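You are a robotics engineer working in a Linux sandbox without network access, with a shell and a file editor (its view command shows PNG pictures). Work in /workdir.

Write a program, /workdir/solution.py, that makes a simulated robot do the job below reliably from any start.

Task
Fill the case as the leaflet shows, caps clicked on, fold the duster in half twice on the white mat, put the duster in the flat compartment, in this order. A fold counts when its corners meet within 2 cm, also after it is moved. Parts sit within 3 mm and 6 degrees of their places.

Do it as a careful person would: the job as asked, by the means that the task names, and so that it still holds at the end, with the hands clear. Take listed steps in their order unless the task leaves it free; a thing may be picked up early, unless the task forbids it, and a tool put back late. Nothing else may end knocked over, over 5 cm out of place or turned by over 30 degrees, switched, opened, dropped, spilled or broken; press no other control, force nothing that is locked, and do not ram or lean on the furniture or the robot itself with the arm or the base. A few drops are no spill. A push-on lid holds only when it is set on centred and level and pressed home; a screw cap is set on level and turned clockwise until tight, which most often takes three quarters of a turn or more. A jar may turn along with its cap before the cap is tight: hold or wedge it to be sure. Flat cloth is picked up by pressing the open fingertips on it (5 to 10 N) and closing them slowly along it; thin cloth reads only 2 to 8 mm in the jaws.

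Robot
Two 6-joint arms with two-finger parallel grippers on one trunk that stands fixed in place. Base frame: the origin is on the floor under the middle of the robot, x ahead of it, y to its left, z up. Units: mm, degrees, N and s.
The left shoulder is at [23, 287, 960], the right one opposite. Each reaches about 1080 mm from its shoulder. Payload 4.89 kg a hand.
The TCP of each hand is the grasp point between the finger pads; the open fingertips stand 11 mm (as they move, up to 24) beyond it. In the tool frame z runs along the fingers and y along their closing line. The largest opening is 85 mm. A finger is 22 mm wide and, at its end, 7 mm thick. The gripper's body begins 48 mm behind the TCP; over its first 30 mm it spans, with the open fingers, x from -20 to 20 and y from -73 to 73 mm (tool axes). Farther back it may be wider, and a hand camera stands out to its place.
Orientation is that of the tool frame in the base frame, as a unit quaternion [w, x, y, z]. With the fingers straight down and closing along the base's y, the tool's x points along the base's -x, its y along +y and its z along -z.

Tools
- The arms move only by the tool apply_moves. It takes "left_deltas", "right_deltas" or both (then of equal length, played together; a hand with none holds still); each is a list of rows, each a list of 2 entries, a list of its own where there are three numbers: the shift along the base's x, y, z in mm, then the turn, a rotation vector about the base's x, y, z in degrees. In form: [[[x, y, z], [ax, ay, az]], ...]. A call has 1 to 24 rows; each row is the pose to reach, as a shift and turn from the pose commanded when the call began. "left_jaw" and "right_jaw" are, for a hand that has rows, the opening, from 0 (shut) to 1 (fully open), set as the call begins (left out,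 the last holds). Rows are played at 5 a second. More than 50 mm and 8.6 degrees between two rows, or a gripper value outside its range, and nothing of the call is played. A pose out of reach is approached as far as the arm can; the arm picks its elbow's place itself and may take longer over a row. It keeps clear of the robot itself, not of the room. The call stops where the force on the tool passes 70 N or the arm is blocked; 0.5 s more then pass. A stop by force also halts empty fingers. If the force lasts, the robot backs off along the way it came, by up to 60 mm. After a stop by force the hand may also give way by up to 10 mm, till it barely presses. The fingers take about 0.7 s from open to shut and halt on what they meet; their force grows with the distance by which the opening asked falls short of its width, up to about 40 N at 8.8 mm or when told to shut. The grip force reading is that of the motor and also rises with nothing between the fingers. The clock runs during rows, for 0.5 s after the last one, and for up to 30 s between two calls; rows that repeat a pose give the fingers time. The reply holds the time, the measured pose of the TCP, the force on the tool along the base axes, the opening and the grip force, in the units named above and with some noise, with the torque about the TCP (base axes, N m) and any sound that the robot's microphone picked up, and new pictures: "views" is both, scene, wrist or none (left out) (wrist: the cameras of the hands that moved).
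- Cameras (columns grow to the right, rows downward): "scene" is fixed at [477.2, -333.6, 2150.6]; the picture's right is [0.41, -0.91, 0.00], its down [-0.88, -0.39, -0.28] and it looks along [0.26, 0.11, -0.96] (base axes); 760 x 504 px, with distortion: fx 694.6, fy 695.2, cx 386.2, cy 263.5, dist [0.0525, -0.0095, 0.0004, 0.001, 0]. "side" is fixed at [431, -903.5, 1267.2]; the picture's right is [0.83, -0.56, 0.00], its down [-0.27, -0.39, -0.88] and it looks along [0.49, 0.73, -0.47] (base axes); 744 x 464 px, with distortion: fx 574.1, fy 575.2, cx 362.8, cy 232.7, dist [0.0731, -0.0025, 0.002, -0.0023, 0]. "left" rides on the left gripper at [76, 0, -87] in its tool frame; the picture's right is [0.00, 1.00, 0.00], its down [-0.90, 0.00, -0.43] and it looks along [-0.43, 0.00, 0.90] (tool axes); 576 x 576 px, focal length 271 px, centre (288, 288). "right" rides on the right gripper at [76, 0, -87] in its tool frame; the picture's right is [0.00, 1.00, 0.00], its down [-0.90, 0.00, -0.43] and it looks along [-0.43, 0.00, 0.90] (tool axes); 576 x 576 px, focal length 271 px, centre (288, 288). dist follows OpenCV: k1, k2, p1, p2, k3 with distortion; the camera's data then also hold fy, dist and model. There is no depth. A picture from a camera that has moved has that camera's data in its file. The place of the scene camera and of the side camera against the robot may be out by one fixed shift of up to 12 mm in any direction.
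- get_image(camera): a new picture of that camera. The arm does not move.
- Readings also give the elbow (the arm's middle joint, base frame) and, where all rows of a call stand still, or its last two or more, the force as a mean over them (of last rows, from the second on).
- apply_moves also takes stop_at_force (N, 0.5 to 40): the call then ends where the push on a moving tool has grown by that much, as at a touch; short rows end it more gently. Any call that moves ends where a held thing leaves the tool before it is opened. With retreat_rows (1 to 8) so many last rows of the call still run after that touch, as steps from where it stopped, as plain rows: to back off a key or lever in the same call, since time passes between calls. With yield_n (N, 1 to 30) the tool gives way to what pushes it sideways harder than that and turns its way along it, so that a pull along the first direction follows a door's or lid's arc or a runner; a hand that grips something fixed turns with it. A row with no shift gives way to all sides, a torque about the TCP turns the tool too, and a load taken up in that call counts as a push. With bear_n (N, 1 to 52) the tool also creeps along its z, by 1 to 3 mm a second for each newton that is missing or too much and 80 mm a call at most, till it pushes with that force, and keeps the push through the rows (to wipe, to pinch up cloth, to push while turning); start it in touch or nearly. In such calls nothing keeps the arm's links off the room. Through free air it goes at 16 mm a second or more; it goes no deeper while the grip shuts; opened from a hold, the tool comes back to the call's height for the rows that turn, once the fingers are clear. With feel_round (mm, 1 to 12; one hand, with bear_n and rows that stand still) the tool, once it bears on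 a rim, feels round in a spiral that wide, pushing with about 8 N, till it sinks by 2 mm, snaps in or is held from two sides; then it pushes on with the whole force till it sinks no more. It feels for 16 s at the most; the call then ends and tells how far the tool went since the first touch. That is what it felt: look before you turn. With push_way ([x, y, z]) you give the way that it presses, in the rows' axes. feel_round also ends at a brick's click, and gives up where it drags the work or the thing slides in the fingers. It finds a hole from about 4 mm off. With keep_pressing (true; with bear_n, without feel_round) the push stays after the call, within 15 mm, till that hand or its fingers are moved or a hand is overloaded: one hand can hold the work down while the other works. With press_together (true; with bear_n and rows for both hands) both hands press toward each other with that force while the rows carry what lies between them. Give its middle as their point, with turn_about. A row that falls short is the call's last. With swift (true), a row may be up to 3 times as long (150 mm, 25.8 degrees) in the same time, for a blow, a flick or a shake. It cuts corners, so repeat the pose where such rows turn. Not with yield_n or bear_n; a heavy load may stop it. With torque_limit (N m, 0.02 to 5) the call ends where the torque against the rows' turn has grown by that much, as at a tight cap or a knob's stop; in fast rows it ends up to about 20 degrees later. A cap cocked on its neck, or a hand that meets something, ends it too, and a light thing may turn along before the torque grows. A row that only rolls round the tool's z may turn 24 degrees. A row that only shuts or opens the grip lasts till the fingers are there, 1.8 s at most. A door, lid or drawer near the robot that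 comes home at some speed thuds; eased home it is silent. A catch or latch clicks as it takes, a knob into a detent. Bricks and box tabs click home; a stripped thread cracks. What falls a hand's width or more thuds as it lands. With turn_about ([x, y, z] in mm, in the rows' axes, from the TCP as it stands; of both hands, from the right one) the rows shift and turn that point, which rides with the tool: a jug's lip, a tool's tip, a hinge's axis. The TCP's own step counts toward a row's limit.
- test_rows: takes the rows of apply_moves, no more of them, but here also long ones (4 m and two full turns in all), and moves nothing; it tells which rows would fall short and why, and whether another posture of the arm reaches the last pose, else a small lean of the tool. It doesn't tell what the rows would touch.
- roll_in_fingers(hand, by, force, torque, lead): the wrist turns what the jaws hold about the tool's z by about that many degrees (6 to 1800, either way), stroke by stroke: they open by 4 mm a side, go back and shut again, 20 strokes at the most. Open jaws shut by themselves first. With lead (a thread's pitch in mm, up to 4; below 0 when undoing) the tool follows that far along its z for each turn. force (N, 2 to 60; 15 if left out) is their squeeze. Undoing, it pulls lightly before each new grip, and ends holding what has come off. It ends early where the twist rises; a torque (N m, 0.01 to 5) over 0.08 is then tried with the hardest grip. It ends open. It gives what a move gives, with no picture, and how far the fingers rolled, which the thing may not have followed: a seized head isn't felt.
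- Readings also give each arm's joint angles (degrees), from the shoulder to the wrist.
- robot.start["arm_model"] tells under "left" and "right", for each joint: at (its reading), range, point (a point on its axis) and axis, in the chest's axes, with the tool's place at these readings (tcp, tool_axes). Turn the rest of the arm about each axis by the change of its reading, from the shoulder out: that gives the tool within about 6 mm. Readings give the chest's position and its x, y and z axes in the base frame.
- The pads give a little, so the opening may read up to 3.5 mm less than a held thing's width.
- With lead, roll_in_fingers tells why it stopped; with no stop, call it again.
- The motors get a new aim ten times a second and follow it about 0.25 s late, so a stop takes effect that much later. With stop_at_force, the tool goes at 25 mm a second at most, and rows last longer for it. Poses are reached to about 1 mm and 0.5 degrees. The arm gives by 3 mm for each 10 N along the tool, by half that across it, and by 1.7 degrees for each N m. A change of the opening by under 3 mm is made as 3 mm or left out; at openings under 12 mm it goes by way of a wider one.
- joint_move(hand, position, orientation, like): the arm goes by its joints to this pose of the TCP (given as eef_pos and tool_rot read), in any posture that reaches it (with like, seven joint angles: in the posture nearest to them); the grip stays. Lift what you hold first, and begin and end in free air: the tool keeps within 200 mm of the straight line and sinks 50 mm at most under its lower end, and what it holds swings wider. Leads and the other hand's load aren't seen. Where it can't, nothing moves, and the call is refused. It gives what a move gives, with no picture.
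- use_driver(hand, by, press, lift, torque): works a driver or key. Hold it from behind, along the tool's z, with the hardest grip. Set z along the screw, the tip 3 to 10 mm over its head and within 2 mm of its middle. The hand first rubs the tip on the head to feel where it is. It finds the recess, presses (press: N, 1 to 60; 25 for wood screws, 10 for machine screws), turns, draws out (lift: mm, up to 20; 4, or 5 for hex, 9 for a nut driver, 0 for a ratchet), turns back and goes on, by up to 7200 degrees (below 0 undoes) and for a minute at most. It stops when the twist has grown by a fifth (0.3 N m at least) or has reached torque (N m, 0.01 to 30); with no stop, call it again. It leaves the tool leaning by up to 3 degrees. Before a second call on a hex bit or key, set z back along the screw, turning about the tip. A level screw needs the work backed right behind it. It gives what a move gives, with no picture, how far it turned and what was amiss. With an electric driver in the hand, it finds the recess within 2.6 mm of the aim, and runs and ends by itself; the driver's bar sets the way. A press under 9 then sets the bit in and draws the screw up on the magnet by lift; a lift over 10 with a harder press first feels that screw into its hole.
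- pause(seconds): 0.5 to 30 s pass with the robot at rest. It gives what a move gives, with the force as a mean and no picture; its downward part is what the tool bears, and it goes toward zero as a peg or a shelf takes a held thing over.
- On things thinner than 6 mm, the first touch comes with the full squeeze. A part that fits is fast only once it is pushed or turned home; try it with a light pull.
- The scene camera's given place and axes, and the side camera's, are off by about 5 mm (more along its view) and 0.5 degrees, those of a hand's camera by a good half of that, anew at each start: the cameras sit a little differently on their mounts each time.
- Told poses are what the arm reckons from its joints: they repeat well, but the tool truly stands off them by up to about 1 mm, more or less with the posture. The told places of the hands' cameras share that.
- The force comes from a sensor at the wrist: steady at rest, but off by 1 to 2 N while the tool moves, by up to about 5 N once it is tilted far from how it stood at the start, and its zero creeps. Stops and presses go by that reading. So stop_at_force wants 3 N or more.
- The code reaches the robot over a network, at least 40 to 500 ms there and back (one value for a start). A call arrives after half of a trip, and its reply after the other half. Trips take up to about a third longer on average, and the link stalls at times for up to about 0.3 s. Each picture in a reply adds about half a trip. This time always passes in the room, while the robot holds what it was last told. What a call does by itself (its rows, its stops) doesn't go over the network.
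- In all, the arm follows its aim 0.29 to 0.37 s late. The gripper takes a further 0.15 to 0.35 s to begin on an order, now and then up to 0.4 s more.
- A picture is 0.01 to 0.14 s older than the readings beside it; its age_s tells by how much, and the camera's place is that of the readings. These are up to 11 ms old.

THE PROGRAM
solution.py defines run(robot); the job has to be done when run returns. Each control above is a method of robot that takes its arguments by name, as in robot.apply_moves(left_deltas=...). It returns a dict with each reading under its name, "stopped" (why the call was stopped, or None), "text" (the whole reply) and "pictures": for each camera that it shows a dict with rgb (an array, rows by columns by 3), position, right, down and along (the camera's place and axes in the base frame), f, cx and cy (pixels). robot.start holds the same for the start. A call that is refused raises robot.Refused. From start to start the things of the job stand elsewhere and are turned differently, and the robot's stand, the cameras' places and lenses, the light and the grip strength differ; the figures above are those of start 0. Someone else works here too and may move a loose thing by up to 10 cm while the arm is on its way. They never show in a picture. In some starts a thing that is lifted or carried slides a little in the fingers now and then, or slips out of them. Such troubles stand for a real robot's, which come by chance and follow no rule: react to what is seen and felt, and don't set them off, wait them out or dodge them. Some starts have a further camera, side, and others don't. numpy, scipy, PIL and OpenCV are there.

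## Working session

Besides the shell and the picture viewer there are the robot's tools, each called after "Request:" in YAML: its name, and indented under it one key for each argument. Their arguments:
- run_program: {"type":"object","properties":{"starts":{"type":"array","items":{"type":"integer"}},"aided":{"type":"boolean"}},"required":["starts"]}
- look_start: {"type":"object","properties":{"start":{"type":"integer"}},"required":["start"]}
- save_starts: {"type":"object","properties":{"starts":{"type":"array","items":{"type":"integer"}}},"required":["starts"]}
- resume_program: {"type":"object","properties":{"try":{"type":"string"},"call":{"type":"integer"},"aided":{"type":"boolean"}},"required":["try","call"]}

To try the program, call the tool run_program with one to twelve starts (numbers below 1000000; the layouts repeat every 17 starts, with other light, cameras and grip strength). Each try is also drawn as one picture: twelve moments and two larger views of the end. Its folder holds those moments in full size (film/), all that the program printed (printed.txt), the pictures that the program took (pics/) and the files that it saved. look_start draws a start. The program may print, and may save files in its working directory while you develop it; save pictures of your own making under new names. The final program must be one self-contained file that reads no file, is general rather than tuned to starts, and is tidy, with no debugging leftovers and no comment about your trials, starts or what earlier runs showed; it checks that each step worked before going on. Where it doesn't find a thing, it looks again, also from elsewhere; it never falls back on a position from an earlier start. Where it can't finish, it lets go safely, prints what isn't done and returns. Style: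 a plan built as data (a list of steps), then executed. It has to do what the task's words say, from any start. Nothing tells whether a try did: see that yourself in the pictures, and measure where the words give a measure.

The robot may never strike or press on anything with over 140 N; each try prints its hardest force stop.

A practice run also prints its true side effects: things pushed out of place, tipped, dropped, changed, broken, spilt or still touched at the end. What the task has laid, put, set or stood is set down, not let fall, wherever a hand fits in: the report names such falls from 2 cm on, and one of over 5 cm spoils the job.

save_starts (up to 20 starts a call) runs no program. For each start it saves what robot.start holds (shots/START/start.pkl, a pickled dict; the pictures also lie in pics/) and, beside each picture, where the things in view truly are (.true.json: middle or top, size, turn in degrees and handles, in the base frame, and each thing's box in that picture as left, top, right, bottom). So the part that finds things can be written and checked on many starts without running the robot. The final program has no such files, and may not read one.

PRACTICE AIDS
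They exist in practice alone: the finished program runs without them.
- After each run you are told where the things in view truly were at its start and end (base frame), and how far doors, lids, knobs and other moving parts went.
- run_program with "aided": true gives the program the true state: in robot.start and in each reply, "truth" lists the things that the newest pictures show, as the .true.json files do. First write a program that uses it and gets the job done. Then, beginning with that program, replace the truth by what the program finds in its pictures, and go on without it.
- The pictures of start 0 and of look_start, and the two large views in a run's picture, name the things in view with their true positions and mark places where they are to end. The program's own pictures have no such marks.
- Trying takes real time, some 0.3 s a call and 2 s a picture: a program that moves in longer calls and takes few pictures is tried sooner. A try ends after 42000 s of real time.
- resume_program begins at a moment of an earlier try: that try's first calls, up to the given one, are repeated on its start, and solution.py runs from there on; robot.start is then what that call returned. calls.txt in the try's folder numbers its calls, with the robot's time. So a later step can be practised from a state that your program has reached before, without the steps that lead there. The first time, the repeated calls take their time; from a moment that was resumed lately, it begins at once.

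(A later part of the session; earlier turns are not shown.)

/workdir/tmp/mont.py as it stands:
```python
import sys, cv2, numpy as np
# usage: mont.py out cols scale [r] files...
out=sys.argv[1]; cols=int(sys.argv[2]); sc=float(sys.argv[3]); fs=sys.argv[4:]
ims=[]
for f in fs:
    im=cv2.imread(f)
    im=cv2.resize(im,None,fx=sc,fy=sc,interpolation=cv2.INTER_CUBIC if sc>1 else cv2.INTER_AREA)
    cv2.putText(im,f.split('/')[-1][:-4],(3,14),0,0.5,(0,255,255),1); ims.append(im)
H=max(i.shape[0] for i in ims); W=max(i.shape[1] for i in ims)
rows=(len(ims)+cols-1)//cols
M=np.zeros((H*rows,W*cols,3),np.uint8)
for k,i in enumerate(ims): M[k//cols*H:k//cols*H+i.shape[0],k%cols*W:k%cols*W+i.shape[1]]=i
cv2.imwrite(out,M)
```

```bash
cd /workdir && cat src/e_bench.py && cat exp/dev.py exp/x_full.py build.sh tmp/sum.py
```

```text
# ---------------------------------------------------------------- filling the case

LEVEL = TABLE + 150  # at this height the empty hand passes over every part
WORKSPACE = (vec(750, -100), vec(600, 800))  # middle and half size of what the arms can reach
YARD = (vec(20, -230), vec(350, 340))  # the same for where parts may stand, in the case's axes
SURVEY = [(-10, -240, 320), (150, -240, 280), (-110, -130, 230), (170, -100, 230), (-80, -390, 230),
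          (170, -390, 230), (40, -260, 200), (-170, 20, 260)]
PARKED = {LEFT: (vec(330, 620, 1080), tool(20)), RIGHT: (vec(300, -680, 1080), tool(-30))}
DOWN = [0, 0, -1]


def fingertips(gap):
    """How far the fingertips stand beyond the TCP at an opening."""
    return float(np.sqrt(57.5 ** 2 - (gap / 2 - 5.7) ** 2) - 33)


def hand_shape(gap):
    """The hand as balls (x, y, z, radius) in the tool frame."""
    half, tip = gap / 2, fingertips(gap)
    finger = [(8, half + 3.5, tip - 3, 3.5), (8, half + 4, tip - 13, 4), (8, half + 5, tip - 24, 5),
              (7, half + 7, tip - 35, 7), (8, half + 16, tip - 47, 8), (8, half + 25, tip - 51, 8),
              (8, 58, -68, 10), (10, 12, -58, 10)]
    balls = [(x * i, y * side, z, r) for x, y, z, r in finger for i in (-1, 0, 1) for side in (-1, 1)]
    balls += [(0, 0, z, 42) for z in (-110, -150, -190)] + [(81, 0, -98, 27), (55, 0, -115, 22)]
    return np.array(balls, float)


class Bench:
    """Moves the parts from the table into the case, with the right hand."""

    def __init__(self, rig):
        self.rig = rig
        self.case = None
        self.loose = []  # (kind's name, place) of what is known to stand on the table
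        self.left = {name: kind.count for name, kind in KINDS.items()}
        self.tops = {}  # height reached by each part in the case, cap included
        self.carried = None  # (kind's name, pose at which it was taken)

    # ---- where things are

    def hover(self, position, rotation, level=LEVEL, **options):
        above = at(position, level)
        goal = (above, self.rig.arms[RIGHT].eased(above, rotation, 8))
        return self.rig.travel({RIGHT: goal}, min(level, LEVEL + 40), dwell=1, **options)

    def sight_dots(self, place, height, swing=0.0, beyond=0.0, half=190):
        """(view, dot pixels) with the hand above a place."""
        radial = self.rig.arms[RIGHT].radial(place)
        self.hover(place + heading(radial) * beyond, tool(radial + swing), TABLE + height)
        view = self.rig.view(RIGHT)
        return view, find_dots(view, place, half)

    def locate_case(self):
        """Find the case, and by its dots how the hand camera sits."""
        rig = self.rig
        rig.travel({LEFT: PARKED[LEFT]}, LEVEL + 100)
        guesses = guess_case(rig.view("scene"), *WORKSPACE)[:1]
        for attempt in range(8):
            if not guesses:
                rig.travel({RIGHT: PARKED[RIGHT]}, LEVEL + 100)
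                guesses = guess_case(rig.view("scene"), *WORKSPACE) + [vec(x, -120) for x in (480, 680, 880)]
            sightings = [self.sight_dots(guesses.pop(0) + DOTS["yellow"], 320, half=260)]
            if len(sightings[0][1]) < 3:
                continue
            rough = case_from(*sightings[0])
            middle = rough.place(DOTS["yellow"])
            sightings += [self.sight_dots(middle, *pose) for pose in ((160, -70, -15), (150, 0, 40), (160, 70, -15))]
            mount, pose, misfit = fit_mount(sightings, dot_errors, [*rough.middle, rough.yaw])
            self.case = Case(pose[:2], pose[2])
            if misfit < 2.5 and all(dots for _, dots in sightings):
                rig.mounts[RIGHT] = mount
                return
            guesses.insert(0, self.case.middle)
        raise Trouble("the case was not found")

    def follow_case(self):
        """Measure the case anew, from elsewhere if need be."""
        view, middle = self.rig.view(RIGHT), self.case.place(DOTS["yellow"])
        dots, level = find_dots(view, middle, 150), self.rig.position(RIGHT)[2] - TABLE
        for height, beyond in ((max(level, 170), -20), (260, -30), (320, 50), (320, -110)):
            if not dots:
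                view, dots = self.sight_dots(middle, height, beyond=beyond, half=260)
        if not dots:
            raise Trouble("the case is no longer in sight")
        self.case = case_from(view, dots)

    def notice(self, view):
        """Bring the list of loose parts up to date with a picture; returns those that it shows."""
        masks, shown = colours(view), []
        for name in self.tops:
            view.hide(envelope(name, at(self.case.place(HOLES[name]), BED)))
        reach = 0.95 * (view.position[2] - TABLE)
        for name in (name for name in KINDS if self.left[name]):
            plan, score, seen = likeness(view, masks, name, at(view.position, TABLE), reach)
            places = plan.places()
            local = self.case.local(places)
            seen &= np.linalg.norm(places - view.position[:2], axis=2) < reach
            score *= seen & (np.abs(local) > CASE / 2 + 5).any(2) & (np.abs(local - YARD[0]) < YARD[1]).all(2)
            known = [place for other, place in self.loose if other == name]
            found = [place for likely, place in plan.peaks(score, 0.3, 36, 8)
                     if likely > 0.62 or any(norm(place - old) < 12 for old in known)][:self.left[name]]
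            hidden = [old for old in known if all(norm(old - place) > 30 for place in found)
                      and not (seen & (np.linalg.norm(places - old, axis=2) < 6)).sum() > 24]
            self.loose = [entry for entry in self.loose if entry[0] != name]
            self.loose += [(name, place) for place in (found + hidden)[:self.left[name]]]
            for place in found:
                view.hide(envelope(name, at(place, TABLE)))
                shown.append((name, place))
        return shown

    def survey(self, wanted=None):
        """Look over the table from one place after another, until the wanted part (or all) is known."""
        for x, y, height in SURVEY:
            self.hover(self.case.place((x, y)), tool(0), TABLE + height, jaw=JAW_MAX)
            self.notice(self.rig.view(RIGHT))
            names = [name for name, _ in self.loose]
            if wanted in names or len(names) == sum(self.left.values()):
                return
        if wanted:
            raise Trouble(f"no {wanted} stands on the table")

    def shows(self, name, hole, floor):
        """Whether the hand's camera finds a part at its place in the case."""
        view, foot = self.rig.view(RIGHT), at(self.case.place(HOLES[hole]), floor)
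        _, score, _ = likeness(view, colours(view), name, foot, 40)
        return score[18:23, 18:23].max() > 0.3 and norm(fit_part(view, name, foot) - foot[:2]) < 2.6

    # ---- how the hand fits in

    def columns(self, skip):
        """Everything that stands, but for the thing at `skip`, as rows of (x, y, radius, top)."""
        things = [(name, place, TABLE + KINDS[name].height) for name, place in self.loose]
        things += [(name, self.case.place(HOLES[name]), top) for name, top in self.tops.items()]
        rows = [(0, 0, 0, 0)]
        for name, place, top in things:
            if norm(place - skip) > 12:
                rows += [(*place, 22.5, top - 34), (*place, 5, top)] if name == "blower" else \
                    [(*place, KINDS[name].radius + 2, top)]
        return np.array(rows, float)

    def clearance(self, position, rotation, gap, target):
        """Least distance of the hand from the other parts, the case and whatever stands behind them."""
        shape = hand_shape(gap)
        balls = position + rotation.apply(shape[:, :3])
        columns = self.columns(target)
        aside = np.linalg.norm(balls[:, None, :2] - columns[:, :2], axis=2) - columns[:, 2]
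        parts = np.hypot(np.maximum(aside, 0), np.maximum(balls[:, 2:] - columns[:, 3], 0)).min(1)
        local = self.case.local(balls)
        outside = np.linalg.norm(np.maximum(np.abs(local) - CASE / 2, 0), axis=1)
        inside = np.maximum(HOLLOW / 2 - np.abs(local - COMPARTMENT), 0).min(1)
        case = np.hypot(outside + inside, np.maximum(balls[:, 2] - WALL, 0))
        limit = max(target[0] + 38, self.case.middle[0] + CASE[0] / 2)
        leaflet = limit + 0.33 * (balls[:, 2] - TABLE) - balls[:, 0]
        return float((np.minimum(np.minimum(parts, case), leaflet) - shape[:, 3]).min())

    def hold_pose(self, name, foot, yaw, lean):
        """Tool pose that holds a part whose foot is at the given point."""
        kind, rotation = KINDS[name], tool(yaw, lean)
        tip = fingertips(2 * kind.radius)
        if kind.grip:
            return foot + UP * kind.grip - rotation.apply(UP) * (tip - 13), rotation
        sine = np.sin(np.radians(lean))
        tips = foot + at(heading(yaw) * 9 * sine, 2 + 11 * abs(sine))
        return tips - rotation.apply(UP) * tip, rotation

    def best_yaw(self, name, foot, lean, gap):
        """(cost, yaw) of the best way to have the hand round a part at this lean."""
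        arm, options = self.rig.arms[RIGHT], [(np.inf, 0)]
        for swing in range(-96, 97, 8):
            yaw = arm.radial(foot) + swing
            pose = self.hold_pose(name, foot, yaw, lean)
            if arm.slack(*pose) > 12:
                room = self.clearance(*pose, gap, foot[:2])
                options.append((abs(swing) / 12 + 3 * max(12 - room, 0) + 20 * max(3 - room, 0), yaw))
        return min(options)

    def plan_hold(self, name, source, target):
        """One lean, with a yaw for taking the part and a yaw for setting it down."""
        width = 2 * KINDS[name].radius
        options = []
        for lean in (lean for lean in range(-40, 50, 4) if name != "blower" or abs(lean) >= 28):
            (take, first), (put, second) = (self.best_yaw(name, foot, lean, width + extra)
                                            for foot, extra in ((source, 14), (target, 9)))
            options.append((take + put + abs(lean) / 2, lean, first, second))
        cost, lean, first, second = min(options)
        if cost == np.inf:
            raise Trouble(f"the {name} is out of reach")
        return lean, first, second

    # ---- moving parts

    def lower(self, position, rotation, by_feel, **options):
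        """Go down to a pose, the last millimetres by feel; returns by how much the hand stays above it."""
        if not self.rig.go(RIGHT, position + UP * by_feel, rotation, step=32, dwell=1, **options):
            self.rig.go(RIGHT, position, rotation, stop_at_force=8)
        return self.rig.position(RIGHT)[2] - position[2]

    def holds(self, name):
        """Whether the part is in the jaws; the blower's rubber gives."""
        squeeze = 2 * KINDS[name].radius - self.rig.gap(RIGHT)
        return -2.5 < squeeze < (17 if name == "blower" else 8) and self.rig.reading["right_gripper_force"] > 10

    def let_go(self, name):
        self.rig.stay([RIGHT], jaw=2 * KINDS[name].radius + 9)
        self.carried = None
        self.hover(self.rig.position(RIGHT), self.rig.rotation(RIGHT), LEVEL + 15, step=35)

    def put_back(self):
        """Stand the part in the hand, if any, where it was taken from."""
        if not self.carried:
            return
        name, (position, rotation) = self.carried
        self.hover(position, rotation, position[2] + 125)
        self.lower(position - UP * 8, rotation, 30)
        self.let_go(name)

    def take(self, name, target):
        """Pick a part up; returns the lean and the yaw at which to set it down on the target, or None."""
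        rig, kind = self.rig, KINDS[name]
        if name not in dict(self.loose):
            self.survey(name)
        place = dict(self.loose)[name]
        lean, yaw, last_yaw = self.plan_hold(name, at(place, TABLE), target)
        self.hover(*self.hold_pose(name, at(place, TABLE), yaw, lean), LEVEL + 15 * (kind.height > 70), jaw=JAW_MAX)
        view = rig.view(RIGHT)
        near = [seen for other, seen in self.notice(view) if other == name and norm(seen - place) < 20]
        if not near:
            self.loose = [entry for entry in self.loose if entry[1] is not place]
            return None
        place, opening = fit_part(view, name, at(near[0], TABLE)), 2 * kind.radius + 14
        if self.clearance(*self.hold_pose(name, at(place, TABLE), yaw, lean), opening, place) < 3:
            lean, yaw, last_yaw = self.plan_hold(name, at(place, TABLE), target)
            self.hover(*self.hold_pose(name, at(place, TABLE), yaw, lean), LEVEL + 15)
        position, rotation = self.hold_pose(name, at(place, TABLE), yaw, lean)
        if self.lower(position, rotation, min(kind.height - kind.grip, 30) + 16, jaw=opening) < 3:
            rig.stay([RIGHT], jaw=0)
        self.loose = [entry for entry in self.loose if norm(entry[1] - place) > 20]
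        if not self.holds(name):
            self.let_go(name)
            return None
        self.carried = (name, (position, rotation))
        return lean, last_yaw

    def aim(self, name, hole, floor, lean, yaw):
        """Carry the part above its place; returns the pose that has it home, or None if it was lost."""
        for _ in range(3):
            position, rotation = self.hold_pose(name, at(self.case.place(HOLES[hole]), floor), yaw, lean)
            level = max(position[2] - floor + BED + 114, LEVEL)
            self.hover(position, rotation, level)
            if not self.holds(name):
                return None
            self.follow_case()
            foot = at(self.case.place(HOLES[hole]), floor)
            if norm(self.hold_pose(name, foot, yaw, lean)[0] - position) < 8:
                break
        position, rotation = self.hold_pose(name, foot, yaw, lean)
        if norm(self.rig.position(RIGHT)[:2] - position[:2]) > 10:
            self.hover(position, rotation, level)
        return (position, rotation) if self.holds(name) else None

    def bring(self, name, hole, floor, depth):
        """Fetch a part and lower it until it has gone `depth` mm into or over what takes it."""
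        rig = self.rig
        for _ in range(7):
            hold = self.take(name, at(self.case.place(HOLES[hole]), floor))
            for search in (4, 6) if hold else ():
                pose = self.aim(name, hole, floor, *hold)
                if not pose:
                    break
                short = self.lower(pose[0] - UP * 6, pose[1], depth + 18) - 6
                if short > 2.5:
                    found = rig.stay([RIGHT], bear_n=16, feel_round=search, push_way=DOWN)
                    short = rig.position(RIGHT)[2] - pose[0][2] - (depth - 8 if found else 0)
                if short < 2.5 and self.holds(name):
                    return
            if self.carried and self.holds(name):
                self.put_back()
            self.carried = None
        raise Trouble(f"the {name} could not be brought to its place")

    def confirm(self, name, hole, floor):
        """Whether a part is seen at its place, if need be after a second look from elsewhere."""
        if self.shows(name, hole, floor):
            return True
        place = self.case.place(HOLES[hole])
        self.hover(place - (25, 0), tool(self.rig.arms[RIGHT].radial(place)), LEVEL + 50, jaw=JAW_MAX)
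        self.follow_case()
        return self.shows(name, hole, floor)

    def seat(self, name):
        """Stand a part in its hole."""
        for _ in range(3):
            self.bring(name, name, BED, RIM - BED)
            self.let_go(name)
            if self.confirm(name, name, BED):
                self.left[name] -= 1
                self.tops[name] = BED + KINDS[name].height
                return
        raise Trouble(f"the {name} does not sit in its hole")

    def press(self, hole, floor):
        """Push a cap home with the shut fingertips; returns whether it clicked or is down."""
        rig, snaps = self.rig, self.rig.snaps
        top = at(self.case.place(HOLES[hole]), floor + 14)
        for lean in range(0, 50, 4):
            yaw = rig.arms[RIGHT].radial(top)
            tips = top + at(heading(yaw) * 9 * bool(lean), 11 * np.sin(np.radians(lean)))
            rotation = tool(yaw, lean)
            position = tips - rotation.apply(UP) * TIP
            if rig.arms[RIGHT].slack(position, rotation) > 12:
                break
        self.hover(position, rotation, LEVEL + 15, jaw=0)
        self.lower(position - UP * 4, rotation, 24)
        for force in (35, 52):
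            if rig.snaps == snaps:
                rig.stay([RIGHT], bear_n=force, push_way=DOWN, dwell=5)
        down = rig.position(RIGHT)[2] - position[2] < 1
        self.hover(position, rotation, LEVEL + 15, step=35)
        return rig.snaps > snaps or down

    def cap(self, name, hole):
        """Set a cap on a part in the case and click it home."""
        rig, floor = self.rig, self.tops[hole] - OVERLAP
        for _ in range(3):
            snaps = rig.snaps
            self.bring(name, hole, floor, OVERLAP)
            if rig.snaps == snaps:
                rig.shift([RIGHT], UP * -10, step=3, dwell=1)
            self.let_go(name)
            if (rig.snaps > snaps or self.press(hole, floor)) and self.confirm(name, hole, floor):
                self.left[name] -= 1
                self.tops[hole] = floor + KINDS[name].height
                return
        raise Trouble(f"the {name} is not on")


# ================================================================ dev hooks (not part of the final program)
import time, pickle, os, traceback, sys
np.set_printoptions(suppress=True)
T0=time.time(); DEV={'n':0,'truth':None,'img':0}
def P(*a):
    with open('log.txt','a') as f: print(*a,file=f)
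def thing(name):
    r=[t for t in (DEV['truth'] or []) if t['name']==name]
    return r[0] if r else None
def true_corners():
    d=thing('duster'); return None if d is None else np.array(d['own_corners'])
_init=Rig.__init__
def _rinit(s,robot):
    if 'arm_model' not in robot.start:
        st=pickle.load(open('/workdir/shots/1/start.pkl','rb')); robot.start['arm_model']=st['arm_model']
    DEV['truth']=robot.start.get('truth'); _init(s,robot)
Rig.__init__=_rinit
_call=Rig.call
def _c(s,control,**a):
    r=_call(s,control,**a); DEV['n']+=1
    if r.get('truth'): DEV['truth']=r['truth']
    fr=[f.name for f in traceback.extract_stack()[:-1] if f.name not in('move','go','shift','stay','travel','view','run','<module>','follow','_c','wrapped','_run_module_as_main','_run_code','snap')][-2:]
    hs=[h for h in HANDS if h+'_deltas' in a or a.get('hand')==h]
    ex=[l for l in r['text'].split('\n') if not l.startswith(('left_','right_','chest','t:','left joints','right joints')) and l.strip() and control!='get_image']
    d=thing('duster') if DEV.get('cloth') else None
    P('#%d t=%.0f r=%.0f'%(DEV['n'],s.reading['t'],time.time()-T0),'/'.join(fr),control if control!='apply_moves' else '',*['%s%s F%s g%.1f/%.0f'%(h[0],s.position(h),s.force(h).round(0).astype(int),s.gap(h),s.reading[h+'_gripper_force']) for h in hs],
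      '' if d is None else ('%s '%str(np.array(d['own_corners']).astype(int).tolist()).replace(' ','') if DEV['cloth']>1 or control=='get_image' else '')+'%.2f z%d'%(d['lies_open'],d['top_z']),' | '.join(ex).replace('stopped in row','STOP').replace('; the commanded pose','#').split('#')[0].replace('the force on the tool changed by as much as was asked','force')[:500])
    return r
Rig.call=_c
NAMES={'red eyepiece':'red eyepiece','yellow eyepiece':'yellow eyepiece','blue eyepiece':'blue eyepiece','brass extender tube':'tube','lens fluid bottle':'bottle','orange dust blower':'blower','white eye cap':'white cap','green tube cap':'green cap','teal bottle cap':'teal cap'}
def tr(name): return [(t['centre'],t['tilt']) for t in (DEV['truth'] or []) if NAMES.get(t['name'])==name]
def spy(owner,name,after=None):
    f=owner[name] if isinstance(owner,dict) else getattr(owner,name)
    def wrapped(*a,**k):
        if after is None: P('=====',name,[x for x in a[1:] if isinstance(x,(str,int,float))])
        r=f(*a,**k)
        if after: P('  >>',name,after(r,*a))
        return r
    if isinstance(owner,dict): owner[name]=wrapped
    else: setattr(owner,name,wrapped)
spy(Bench,'seat'); spy(Bench,'cap'); spy(Bench,'survey'); spy(Bench,'put_back'); spy(Bench,'press')
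spy(Bench,'plan_hold',lambda r,*a:np.round(r))
spy(Bench,'lower',lambda r,*a:round(r,1))
spy(Bench,'shows',lambda r,s,n,*a:(r,tr(n)))
spy(Bench,'follow_case',lambda r,s:(s.case.middle.round(1),round(s.case.yaw,2)))
spy(Bench,'notice',lambda r,s,v:(len(r),len(s.loose),sum(s.left.values()),'WRONG' if DEV['truth'] and any(tr(n) and min(norm(np.array(c[:2])-p) for c,_ in tr(n))>10 for n,p in s.loose) else '',' '.join('%s%s'%(n[:3]+n[-3:],p.round().astype(int).tolist()) for n,p in s.loose)))
spy(globals(),'fit_part',lambda r,v,n,f:(n,r.round(1),(r-f[:2]).round(1),min([(np.array(c[:2])-r).round(1).tolist() for c,_ in tr(n)],key=norm,default=None)))
spy(globals(),'fit_mount',lambda r,s,*a:(r[0].round(2),r[1].round(1),round(r[2],2),[len(d) for _,d in s]))
if 1:
    _oi=Outline.__init__
    def _o(s,plan,*a,**k):
        name='o%03d'%DEV['n']; C=true_corners()
        im=np.clip(plan.rgb[:,:,::-1]*(215/np.percentile(plan.rgb,97)),0,255).astype(np.uint8).copy()
        pickle.dump(dict(rgb=plan.rgb.astype(np.uint8),seen=plan.seen,origin=plan.origin,scale=plan.scale,true=C),open(name+'.pkl','wb'))
        try: _oi(s,plan,*a,**k)
        except Trouble: cv2.imwrite(name+'.png',im); raise
        cv2.polylines(im,[plan.cell(s.points).round().astype(np.int32)],True,(0,255,0),1)
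        if C is not None:
            for i,c in enumerate(C): cv2.circle(im,tuple(plan.cell(c).round().astype(int).tolist()),4,(0,0,255),-1 if c[2]<747 else 1)
        im=np.ascontiguousarray(im.transpose(1,0,2)[::-1,::-1]); H,W=im.shape[:2]
        cv2.putText(im,'cover %.2f %s'%(s.cover,'' if s.whole else 'cut'),(200,90),0,0.9,(0,255,255),2)
        cv2.imwrite(name+'.png',im[60:-60,20:-80]); P('OUTLINE',name,'cover %.3f'%s.cover,'whole',s.whole,'ear %.0f'%norm(np.subtract(*s.ear())),*quad(s))
    Outline.__init__=_o
    for _n in ('spread','lay_triangle','unroll','stroke','halve','quarter','stow','lay_halves'): spy(Duster,_n)
    spy(Duster,'take_end',lambda r,s:'lean %d L%.1f/%.0f'%(r,s.rig.gap(LEFT),s.rig.reading['left_gripper_force']))
    spy(Duster,'take_fold',lambda r,s,d:'%s D%d L%.1f/%.0f'%(r,d,s.rig.gap(LEFT),s.rig.reading['left_gripper_force']))
    spy(Duster,'follow_case',lambda r,s,*a:(r.middle.round(1),round(r.yaw,1)))
    _lm=Duster.locate_mat
    def _m(s): DEV['cloth']=2; P('===== locate_mat'); return _lm(s)
    Duster.locate_mat=_m
    _pr=print
    def print(*a,**k):
        if 'file' in k: return _pr(*a,**k)
        P('NOTE',*a); _pr(*a)
    spy(Duster,'pinch',lambda r,s,g,*a:(r,' '.join('%s%.1f/%.0f(rise %.1f lean %.0f)'%(h[0].upper(),s.rig.gap(h),s.rig.reading[h+'_gripper_force'],g[h].rise,np.degrees(np.arccos(min(1,-g[h].upright.apply(UP)[2])))) for h in g)))
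    _di=Dangle.__init__
    def _d(s,views,top):
        name='o%03d'%DEV['n']; C=true_corners(); pickle.dump(dict(views=[v.__dict__ for v in views],top=top,true=C),open('d%03d.pkl'%DEV['n'],'wb'))
        ims=[v.rgb[:,:,::-1].copy() for v in views]
        try:
            _di(s,views,top)
            if s.end is None: return P('DANGLE none')
            s.hold=s.inside(BITE)
            for v,im in zip(views,ims):
                cv2.circle(im,tuple(v.project(s.hold).round().astype(int).tolist()),2,(0,255,0),-1)
                cv2.line(im,*[tuple(v.project(s.hold+at(heading(s.bearing)*k,0)).round().astype(int).tolist()) for k in (-22,22)],(0,255,255),1)
            P('DANGLE',name,'len %.0f'%norm(s.offset),'end',s.offset.round(),'bearing',s.bearing,'' if C is None else 'true %d %s'%(np.linalg.norm(C-s.end,axis=1).argmin(),(C[np.linalg.norm(C-s.end,axis=1).argmin()]-s.end).round()))
        finally:
            cuts=[]
            for v,im in zip(views,ims):
                for c in ([] if C is None else C): cv2.circle(im,tuple(v.project(c).round().astype(int).tolist()),3,(0,0,255),1)
                x=int(np.clip(v.project(top-UP*300)[0],97,479)); cuts.append(im[:520,x-97:x+97][::-1,::-1])
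            cv2.imwrite(name+'.png',np.hstack(cuts))
    Dangle.__init__=_d
    spy(Duster,'catch',lambda r,s,h,d,t,dp:(r,dp,'tent' if t else '','%s%.1f/%.0f'%(h[0].upper(),s.rig.gap(h),s.rig.reading[h+'_gripper_force']),None if true_corners() is None else min((s.rig.rotation(h).inv().apply(c-s.rig.position(h)).round().tolist() for c in true_corners()),key=norm)))
    spy(Duster,'pluck',lambda r,s,o:(r,'L%.1f/%.0f'%(s.rig.gap(LEFT),s.rig.reading['left_gripper_force'])))
    def snap(s,tag):
        ims=[]
        for c in (LEFT,RIGHT,'scene','side'):
            try: v=s.rig.view(c)
            except Exception: continue
            im=v.rgb[:,:,::-1].copy()
            if c=='scene':
                x,y=v.project((s.tips(LEFT)+s.tips(RIGHT))/2-UP*80).astype(int); x=np.clip(x,200,560); y=np.clip(y,200,304); im=im[y-200:y+200,x-200:x+200]
            if c in HANDS: im=np.ascontiguousarray(np.rot90(im,-SIDES[c]))
            ims.append(cv2.resize(im,(560,560)))
        for k,im in enumerate(ims): cv2.imwrite('o%03d%s%d.png'%(DEV['n'],tag,k),im)
        C=true_corners()
        if C is not None: P('NOTE',tag,'span %.0f'%norm(s.tips(LEFT)-s.tips(RIGHT)),(C-(s.tips(LEFT)+s.tips(RIGHT))/2).round().astype(int).tolist())
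    _lt=Duster.lay_triangle
    def _t(s):
        C=true_corners()
        if C is not None and DEV.get('cloth'):
            s.rig.call('get_image',camera='scene'); C=true_corners()
            P('NOTE level span %.0f'%norm(s.tips(LEFT)-s.tips(RIGHT)),(C-(s.tips(LEFT)+s.tips(RIGHT))/2).round().astype(int).tolist())
        return _lt(s)
    Duster.lay_triangle=_t
    spy(Outline,'misfit',lambda r,*a:round(r,1))
    def quad(s):
        if s.cover<0.2: return []
        Q=s.corners(); C=true_corners(); out=['\n  QUAD sides',[round(norm(Q[i]-Q[i-1])) for i in (1,2,3,0)],'gaps',[round(np.linalg.norm(s.points-q,axis=1).min()) for q in Q]]
        if C is not None:
            D=sorted(round(norm(a-b)) for a,b in itertools.combinations(C,2))
            out+=['TRUE d',D if D[0]<45 else '',str([(C[i]-at(Q[np.linalg.norm(Q-C[i,:2],axis=1).argmin()],742)).round().astype(int).tolist() for i in range(4)]).replace(' ','')]
        return out
def cloth_setup(robot):
    rig=Rig(robot); DEV['cloth']=1; b=Bench(rig)
    c=thing('eyepiece case'); m=thing('white mat')
    if c is None or m is None:
        rig.call('get_image',camera='scene'); c=thing('eyepiece case'); m=thing('white mat')
    b.case=Case(c['centre'][:2],c['yaw']+90)
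    b.tops={n:BED+KINDS[n].height+3 for n in HOLES}
    d=Duster(rig,b); d.mat=np.array(m['top'][:2])
    return rig,b,d
spy(Outline,'shortfall',lambda r,*a:r[0])

RETRIES=1
#!/bin/bash
# ./build.sh            -> clean program ; ./build.sh exp/x.py -> with dev hooks (+ experiment overriding run)
cd /workdir
if [ -z "$1" ]; then cat src/*.py > solution.py; else cat src/*.py exp/dev.py "$@" > solution.py; fi
python3 -c "exec(compile(open('solution.py').read(),'solution.py','exec'))" && wc -l solution.py; date
import sys,re,glob,os,subprocess
fs=[]
for r in sys.argv[1:]:
  for d in sorted(glob.glob('/workdir/runs/%s*'%r)):
    print('==',d.split('/')[-1]); out=''; big=False
    for l in open(d+'/log.txt'):
        l=l.rstrip()
        if l.startswith('OUTLINE'):
            w=l.split(); big=float(w[3])>0.85 or folded if 'folded' in dir() else float(w[3])>0.85; out+=' [%s %.2f]'%(w[1],float(w[3]))
        elif 'QUAD' in l and big: out+=re.sub(r', ',',',l.replace('  QUAD sides','').replace('TRUE d ',''))
        elif l.startswith('====='):
            n=l.split()[1]
            if n in('spread','lay_triangle','halve','quarter','stow'): out+='\n'+n; folded=n in('halve','quarter','stow')
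            elif n!='drape': out+=' '+n
        elif '>> scoop' in l:
            m=re.search(r"\((\w+), '(\w)\w+', ([\d.]+)",l); out+=' %s%s%s'%(m[2].upper(),m[3],'' if m[1]=='True' else '!')
        elif l.startswith('DANGLE') or '>> catch' in l or '>> pluck' in l: out+=('\n  ' if l[0]=='D' else '\n' if 'pluck' in l else ' ')+re.sub(r' +',' ',l.replace('DANGLE','').replace('>>','').replace('.0','').replace('. ',' ').replace('.]',']'))
        elif '>> take_' in l: out+=' '+l.split('>> ')[1]
        elif '>> pinch' in l: out+=' '+re.sub(r"[(']True, '|'\)|rise |lean ",'',l.split('pinch')[1]).strip()
        elif '>> shortfall' in l: out+=' short'+l.split()[-1]
        elif '>> misfit' in l and big: out+=' mis'+l.split()[-1]
        elif 'TROUB' in l or l.startswith('NOTE'): out+='\n'+l
        elif l.startswith('#') and ('STOP' in l and not re.search(r'hand\): force$',l) or 'would' in l or 'short' in l or 'leant' in l or 'reach' in l): out+=' <<%s %s>>'%(l.split()[0],re.split(r' z\d+ | g[\d./]+ (?=[a-zA-Z]{3})',l)[-1][:70])
    print(out); folded=False
    fs+=sorted(glob.glob(d+'/o*.png'))[-int(os.environ.get('N',99)):]
if os.environ.get('N')!='0': subprocess.run(['python3','/workdir/tmp/mont.py','/workdir/tmp/m.png',os.environ.get('C','7'),os.environ.get('S','0.4')]+fs)
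```

```bash
cd /workdir && ls runs | tr '\n' ' ' && ls runs/056_start3 | grep -v -E '^(o|d)[0-9]' && sed -n 1,12p runs/056_start3/calls.txt | cut -c1-260 && ls runs/056_start3/pics | head -6 && grep -h "overhang" runs/06*/log.txt; N=0 python3 tmp/sum.py 056 057 058 059 | grep -E "^(==|halve|quarter|stow|NOTE Co)" | cut -c1-420
```

```text
002_start1 003_start1 004_start12 004_start2 004_start4 004_start7 005_start2 005_start4 005_start7 006_start2 007_start14 007_start2 007_start7 008_start0 008_start1 008_start14 009_start17 009_start3 009_start31 010_start3 011_start14 011_start2 011_start7 012_start7 013_start7 014_start7 015_start7 016_start7 017_start7 018_start7 019_start7 020_start7 021_start7 022_start7 023_start7 024_start7 025_start7 026_start7 027_start7 028_start7 029_start7 030_start14 030_start2 030_start3 031_start14 031_start2 031_start9 032_start9 033_start9 034_start9 035_start9 036_start9 037_start9 038_start9 039_start9 040_start9 041_start9 042_start9 043_start9 044_start14 045_start14 046_start14 046_start3 046_start9 047_start14 047_start3 047_start9 048_start0 048_start1 048_start14 049_start1 049_start14 049_start3 050_start1 050_start14 050_start3 051_start0 051_start1 051_start3 052_start0 052_start1 052_start14 053_start0 053_start1 053_start14 054_start0 055_start0 056_start10 056_start3 056_start8 057_start17 057_start20 057_start21 057_start23 057_start26 057_start28 058_start17 058_start19 058_start22 058_start26 058_start28 058_start32 059_start18 059_start26 059_start28 060_start26 061_start26 062_start26 063_start26 calls.txt
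film
film.png
log.txt
pics
printed.txt
solution.py
1 4.0 s apply_moves
2 4.2 s get_image
3 8.7 s apply_moves
4 8.9 s get_image
5 12.0 s apply_moves
6 12.2 s get_image
7 15.3 s apply_moves
8 15.5 s get_image
9 18.7 s apply_moves
10 19.0 s get_image
11 22.9 s apply_moves
12 23.1 s get_image
000_left.json
000_left.png
000_right.json
000_right.png
000_scene.json
000_scene.png
NOTE overhang 18.4 {'slant': 55, 'gap': 44, 'st': [(13, 751.5, 44), (3.5, 765.5, 0)], 'step': 7}
NOTE overhang 18.6 {'slant': 55, 'gap': 44, 'st': [(13, 751.5, 44), (3.5, 765.5, 0)], 'step': 7}
NOTE overhang 18.5 {'slant': 55, 'gap': 44, 'st': [(13, 751.5, 44), (13, 764, 44), (8, 760, 28), (3.5, 765.5, 0)], 'step': 7, 'short': 22}
NOTE overhang 18.5 {'slant': 55, 'gap': 44, 'st': [(13, 751, 44), (3.5, 765.5, 0)], 'step': 7, 'short': 28, 'stow': 1}
== 056_start10
NOTE Could not spread the duster: it does not lie flat.
NOTE Could not spread the duster: it does not lie flat. put_back
== 056_start3
NOTE Could not spread the duster: it does not lie flat.
NOTE Could not spread the duster: it does not lie flat. put_back
== 056_start8
halve <<#315 STOP 2 (right hand): the held thing left the tool>> <<#317 STOP 3 (right hand): the held thing left the tool>> L2.0/42(-0.1 0) R1.5/43(0.6 12) lay_halves lay_halves [o330 0.49] [142,259,128,266] gaps [1,5,0,1] [5,31,257,259,261,264] [[7,4,1],[-5,0,10],[-34,8,4],[4,0,1]] mis9.9
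quarter <<#339 STOP 4 (left hand): the held thing left the tool>> take_end lean 0 L0.0/35 [o343 0.49] [140,263,130,264] gaps [1,3,1,3] [4,27,261,262,265,266] [[5,4,1],[-5,3,17],[-31,9,12],[3,0,1]] mis8.2 take_end lean 0 L2.5/43 [o359 0.25] [138,135,132,136] gaps [2,2,5,1] [5,14,18,20,26,27] [[3,-8,2],[-2,5,5],[-13,0,21],[1,-12,1]] mis4.5
stow <<#368 STOP 2 (left hand): the held thing left the tool>> take_fold True D23 L2.8/43 [o376 0.25] [136,136,132,135] gaps [1,2,1,1] [3,6,7,12,15,15] [[3,-4,5],[2,1,8],[-2,-2,19],[0,-5,4]] mis2.8 put_back
== 057_start17
halve L2.0/34(-0.1 0) R4.0/5(-0.1 0) lay_halves lay_halves [o100 0.50] [136,271,131,270] gaps [1,1,1,0] [5,10,265,269,271,275] [[2,7,3],[2,11,26],[-6,6,29],[1,3,1]] mis4.2
quarter take_end lean 22 L2.0/34 [o116 0.25] [136,132,131,138] gaps [2,2,1,7] [4,6,8,8,12,15] [[4,5,3],[-2,-9,4],[1,-2,5],[3,2,1]] mis7.0
stow take_fold True D23 L2.3/34 [o133 0.25] [134,140,138,134] gaps [1,1,3,4] [3,4,20,20,24,24] [[2,3,5],[2,-21,5],[3,-17,6],[-1,3,4]] mis5.4 put_back
== 057_start20
halve L2.1/30(0.1 0) R2.1/31(0.1 0) lay_halves lay_halves [o111 0.50] [139,270,128,269] gaps [0,0,2,1] [5,11,261,266,270,275] [[-4,2,24],[0,11,28],[3,6,2],[1,1,1]] mis7.1
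quarter take_end lean 0 L2.4/31 [o127 0.25] [134,132,137,135] gaps [1,0,4,4] [5,5,6,8,11,14] [[1,-1,3],[4,-8,3],[-3,4,2],[-4,-1,1]] mis4.3
stow take_fold True D23 L3.8/10 [o145 0.26] [135,141,133,141] gaps [0,2,3,1] [1,1,19,19,20,20] [[2,-18,6],[2,-19,5],[1,1,5],[0,1,4]] mis6.3 put_back
== 057_start21
halve L1.9/37(-0.2 0) R1.9/37(0.2 0) lay_halves lay_halves [o128 0.50] [139,266,133,275] gaps [5,12,3,2] [20,61,235,254,268,287] [[-44,-9,12],[6,20,31],[2,6,2],[-3,-13,1]] mis11.7
quarter take_end lean 0 L1.7/37 [o144 0.30] [147,188,137,134] gaps [2,15,5,1] [9,18,19,125,137,142] [[22,49,1],[4,-2,2],[-3,3,2],[-8,-15,0]] mis53.5
NOTE Could not fold it in half again: the quarters do not lie on each other.
NOTE Could not spread the duster: it does not lie flat. put_back
== 057_start23
NOTE Could not spread the duster: it does not lie flat.
NOTE Could not spread the duster: it could not be hung up by two corners. put_back <<#116 right hand out of reach, approached as far as the arm can: row 13 (row>> <<#120 right hand out of reach, approached as far as the arm can: row 4 (row >>
== 057_start26
halve L2.0/29(-0.3 0) R4.3/7(-0.1 0) lay_halves lay_halves [o125 0.49] [137,263,130,268] gaps [2,2,4,1] [2,5,258,259,259,259] [[-2,5,2],[2,12,38],[-3,11,37],[-4,4,1]] mis4.9
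quarter take_end lean 0 L0.0/24 [o138 0.45] [133,247,131,245] gaps [3,2,6,0] [2,5,243,243,244,245] [[-2,5,2],[1,10,28],[-4,8,27],[-4,4,1]] mis23.3
NOTE Could not fold it in half again: the halves do not lie on each other.
halve L2.0/30(0.2 0) R2.8/4(-0.3 0) lay_halves lay_halves [o220 0.46] [122,253,135,267] gaps [1,2,9,0] [1,14,249,250,256,257] [[-11,3,35],[-7,3,1],[-6,2,1],[2,9,35]] mis14.5
NOTE Could not fold the duster in half: the halves do not lie on each other. put_back
== 057_start28
halve L1.9/32(-0.1 0) R1.6/33(0.3 12) lay_halves lay_halves [o113 0.50] [140,260,129,277] gaps [1,0,1,1] [1,1,267,267,267,267] [[2,5,2],[-3,-2,18],[-3,-2,17],[2,5,1]] mis9.4
quarter take_end lean 0 L1.9/33 [o129 0.25] [137,134,131,135] gaps [2,2,2,1] [1,2,7,8,8,9] [[3,2,2],[2,-6,2],[2,-5,3],[2,3,1]] mis3.9
stow take_fold True D23 L4.3/8 [o147 0.27] [136,146,135,143] gaps [1,3,4,2] [1,1,26,26,26,26] [[-2,1,5],[4,-24,5],[4,-24,6],[-1,1,4]] mis11.2 put_back
== 058_start17
halve L2.0/33(-0.3 0) R2.0/34(-0.0 0) lay_halves lay_halves [o100 0.50] [135,270,132,269] gaps [0,1,2,1] [5,8,265,269,270,273] [[2,6,2],[1,8,24],[-5,4,20],[-2,3,1]] mis2.9
quarter take_end lean 22 L2.0/34 [o117 0.25] [136,134,133,141] gaps [2,1,2,6] [4,5,5,7,9,11] [[1,-3,2],[4,0,3],[1,4,2],[-3,-6,1]] short0 mis6.0
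stow <<#127 STOP 2 (left hand): the held thing left the tool>> take_fold True D23 L5.2/4 [o135 0.25] [139,135,135,136] gaps [2,1,0,5] [1,2,3,4,6,7] [[4,0,5],[6,2,6],[5,2,6],[0,-1,4]] short0 mis5.1 put_back
== 058_start19
NOTE Could not spread the duster: it does not lie flat.
NOTE Could not spread the duster: it does not lie flat. put_back
== 058_start22
halve L2.0/29(-0.2 0) R2.9/5(-0.0 0) lay_halves lay_halves [o100 0.50] [140,271,130,264] gaps [1,1,3,1] [4,4,268,269,271,272] [[1,3,2],[-3,6,26],[-5,3,25],[-3,2,1]] mis7.6
quarter take_end lean 0 L2.0/29 [o117 0.25] [136,135,133,136] gaps [1,2,2,3] [2,2,3,3,4,4] [[2,0,1],[1,2,2],[0,1,3],[-2,-1,1]] short0 mis2.6
stow take_fold True D23 L2.9/29 [o134 0.25] [134,137,135,132] gaps [1,2,2,3] [1,2,2,3,4,4] [[1,-1,4],[1,1,5],[1,0,6],[-2,-2,4]] short0 mis3.1 put_back
== 058_start26
halve L2.0/29(-0.1 0) R2.8/5(-0.2 0) lay_halves lay_halves [o128 0.49] [140,268,128,264] gaps [1,1,2,1] [4,4,269,270,272,273] [[1,7,2],[-4,3,22],[-7,2,20],[-1,4,1]] mis7.8
quarter take_end lean 0 L2.0/28 [o145 0.26] [136,138,134,141] gaps [2,1,2,4] [4,4,14,16,17,19] [[-2,-12,2],[3,3,1],[-1,2,2],[-4,-15,1]] short0 mis6.1
stow take_fold True D23 L2.8/28 [o162 0.25] [133,134,142,132] gaps [1,4,3,9] [2,4,7,9,9,11] [[-7,-4,4],[1,0,4],[-1,0,5],[-10,-1,4]] short0 mis9.5 put_back
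== 058_start28
NOTE Could not spread the duster: it could not be hung up by two corners.
NOTE Could not spread the duster: it could not be hung up by two corners. put_back
== 058_start32
halve L3.2/5(-0.3 0) R2.0/36(-0.0 0) lay_halves lay_halves [o100 0.50] [139,271,127,267] gaps [0,1,2,0] [4,7,266,268,271,273] [[2,4,2],[0,8,25],[-5,3,24],[-1,2,1]] mis7.4
quarter take_end lean 0 L2.8/13 [o117 0.26] [136,139,133,143] gaps [3,0,3,4] [4,4,17,19,20,22] [[-2,-16,2],[3,0,1],[0,3,1],[-5,-18,1]] short0 mis8.4
stow take_fold True D23 L4.4/5 [o134 0.26] [136,136,140,135] gaps [1,4,3,8] [1,2,9,9,10,10] [[-6,-5,4],[1,1,4],[1,0,5],[-8,-4,4]] short0 mis8.2 put_back
== 059_start18
halve L2.0/30(-0.0 0) R2.0/29(0.0 0) lay_halves lay_halves [o143 0.50] [138,271,132,269] gaps [1,0,4,1] [3,9,265,268,269,272] [[-1,5,2],[0,10,31],[-4,5,24],[-2,2,1]] mis6.4
quarter take_end lean 0 L0.0/24 [o157 0.44] [133,241,134,238] gaps [1,2,5,1] [3,7,212,214,215,218] [[-2,4,2],[0,31,11],[-3,28,17],[-3,1,1]] mis29.6
NOTE Could not fold it in half again: the halves do not lie on each other.
halve L2.0/30(0.0 0) R3.5/6(0.2 0) lay_halves lay_halves [o268 0.48] [133,263,134,271] gaps [9,2,5,0] [2,30,251,253,264,265] [[-16,1,11],[-1,1,1],[-2,3,1],[0,15,32]] mis9.3
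quarter <<#277 STOP 2 (left hand): the held thing left the tool>> take_end lean 0 L2.0/30 [o285 0.26] [137,132,142,139] gaps [1,2,6,11] [2,10,11,13,14,22] [[-17,4,9],[-8,-4,1],[-9,-2,1],[2,-3,1]] short0 mis11.3
stow take_fold True D23 L3.2/30 [o303 0.26] [134,136,143,137] gaps [0,3,5,8] [1,8,9,10,11,15] [[-12,1,14],[-8,-1,4],[-9,-1,5],[0,-1,6]] short0 mis8.0 put_back
== 059_start26
halve L2.0/29(-0.1 0) R4.1/5(0.0 0) lay_halves lay_halves [o125 0.49] [139,267,129,264] gaps [0,1,1,1] [6,10,265,267,269,272] [[-1,5,6],[0,5,22],[-6,0,16],[-1,2,1]] mis6.6
quarter take_end lean 0 L1.5/29 [o142 0.27] [142,145,129,140] gaps [2,3,1,2] [6,23,26,120,143,146] [[2,3,6],[-30,5,11],[2,-23,3],[2,0,1]] short0 mis10.4
stow take_fold True D23 L4.3/3 [o159 0.27] [139,146,131,141] gaps [1,4,1,2] [6,23,27,120,143,145] [[-1,2,9],[-31,4,13],[4,-24,6],[0,-1,4]] short0 mis11.2 put_back
== 059_start28
NOTE Could not spread the duster: it does not lie flat.
NOTE Could not spread the duster: it could not be hung up by two corners.
NOTE Could not spread the duster: it could not be hung up by two corners. put_back
```

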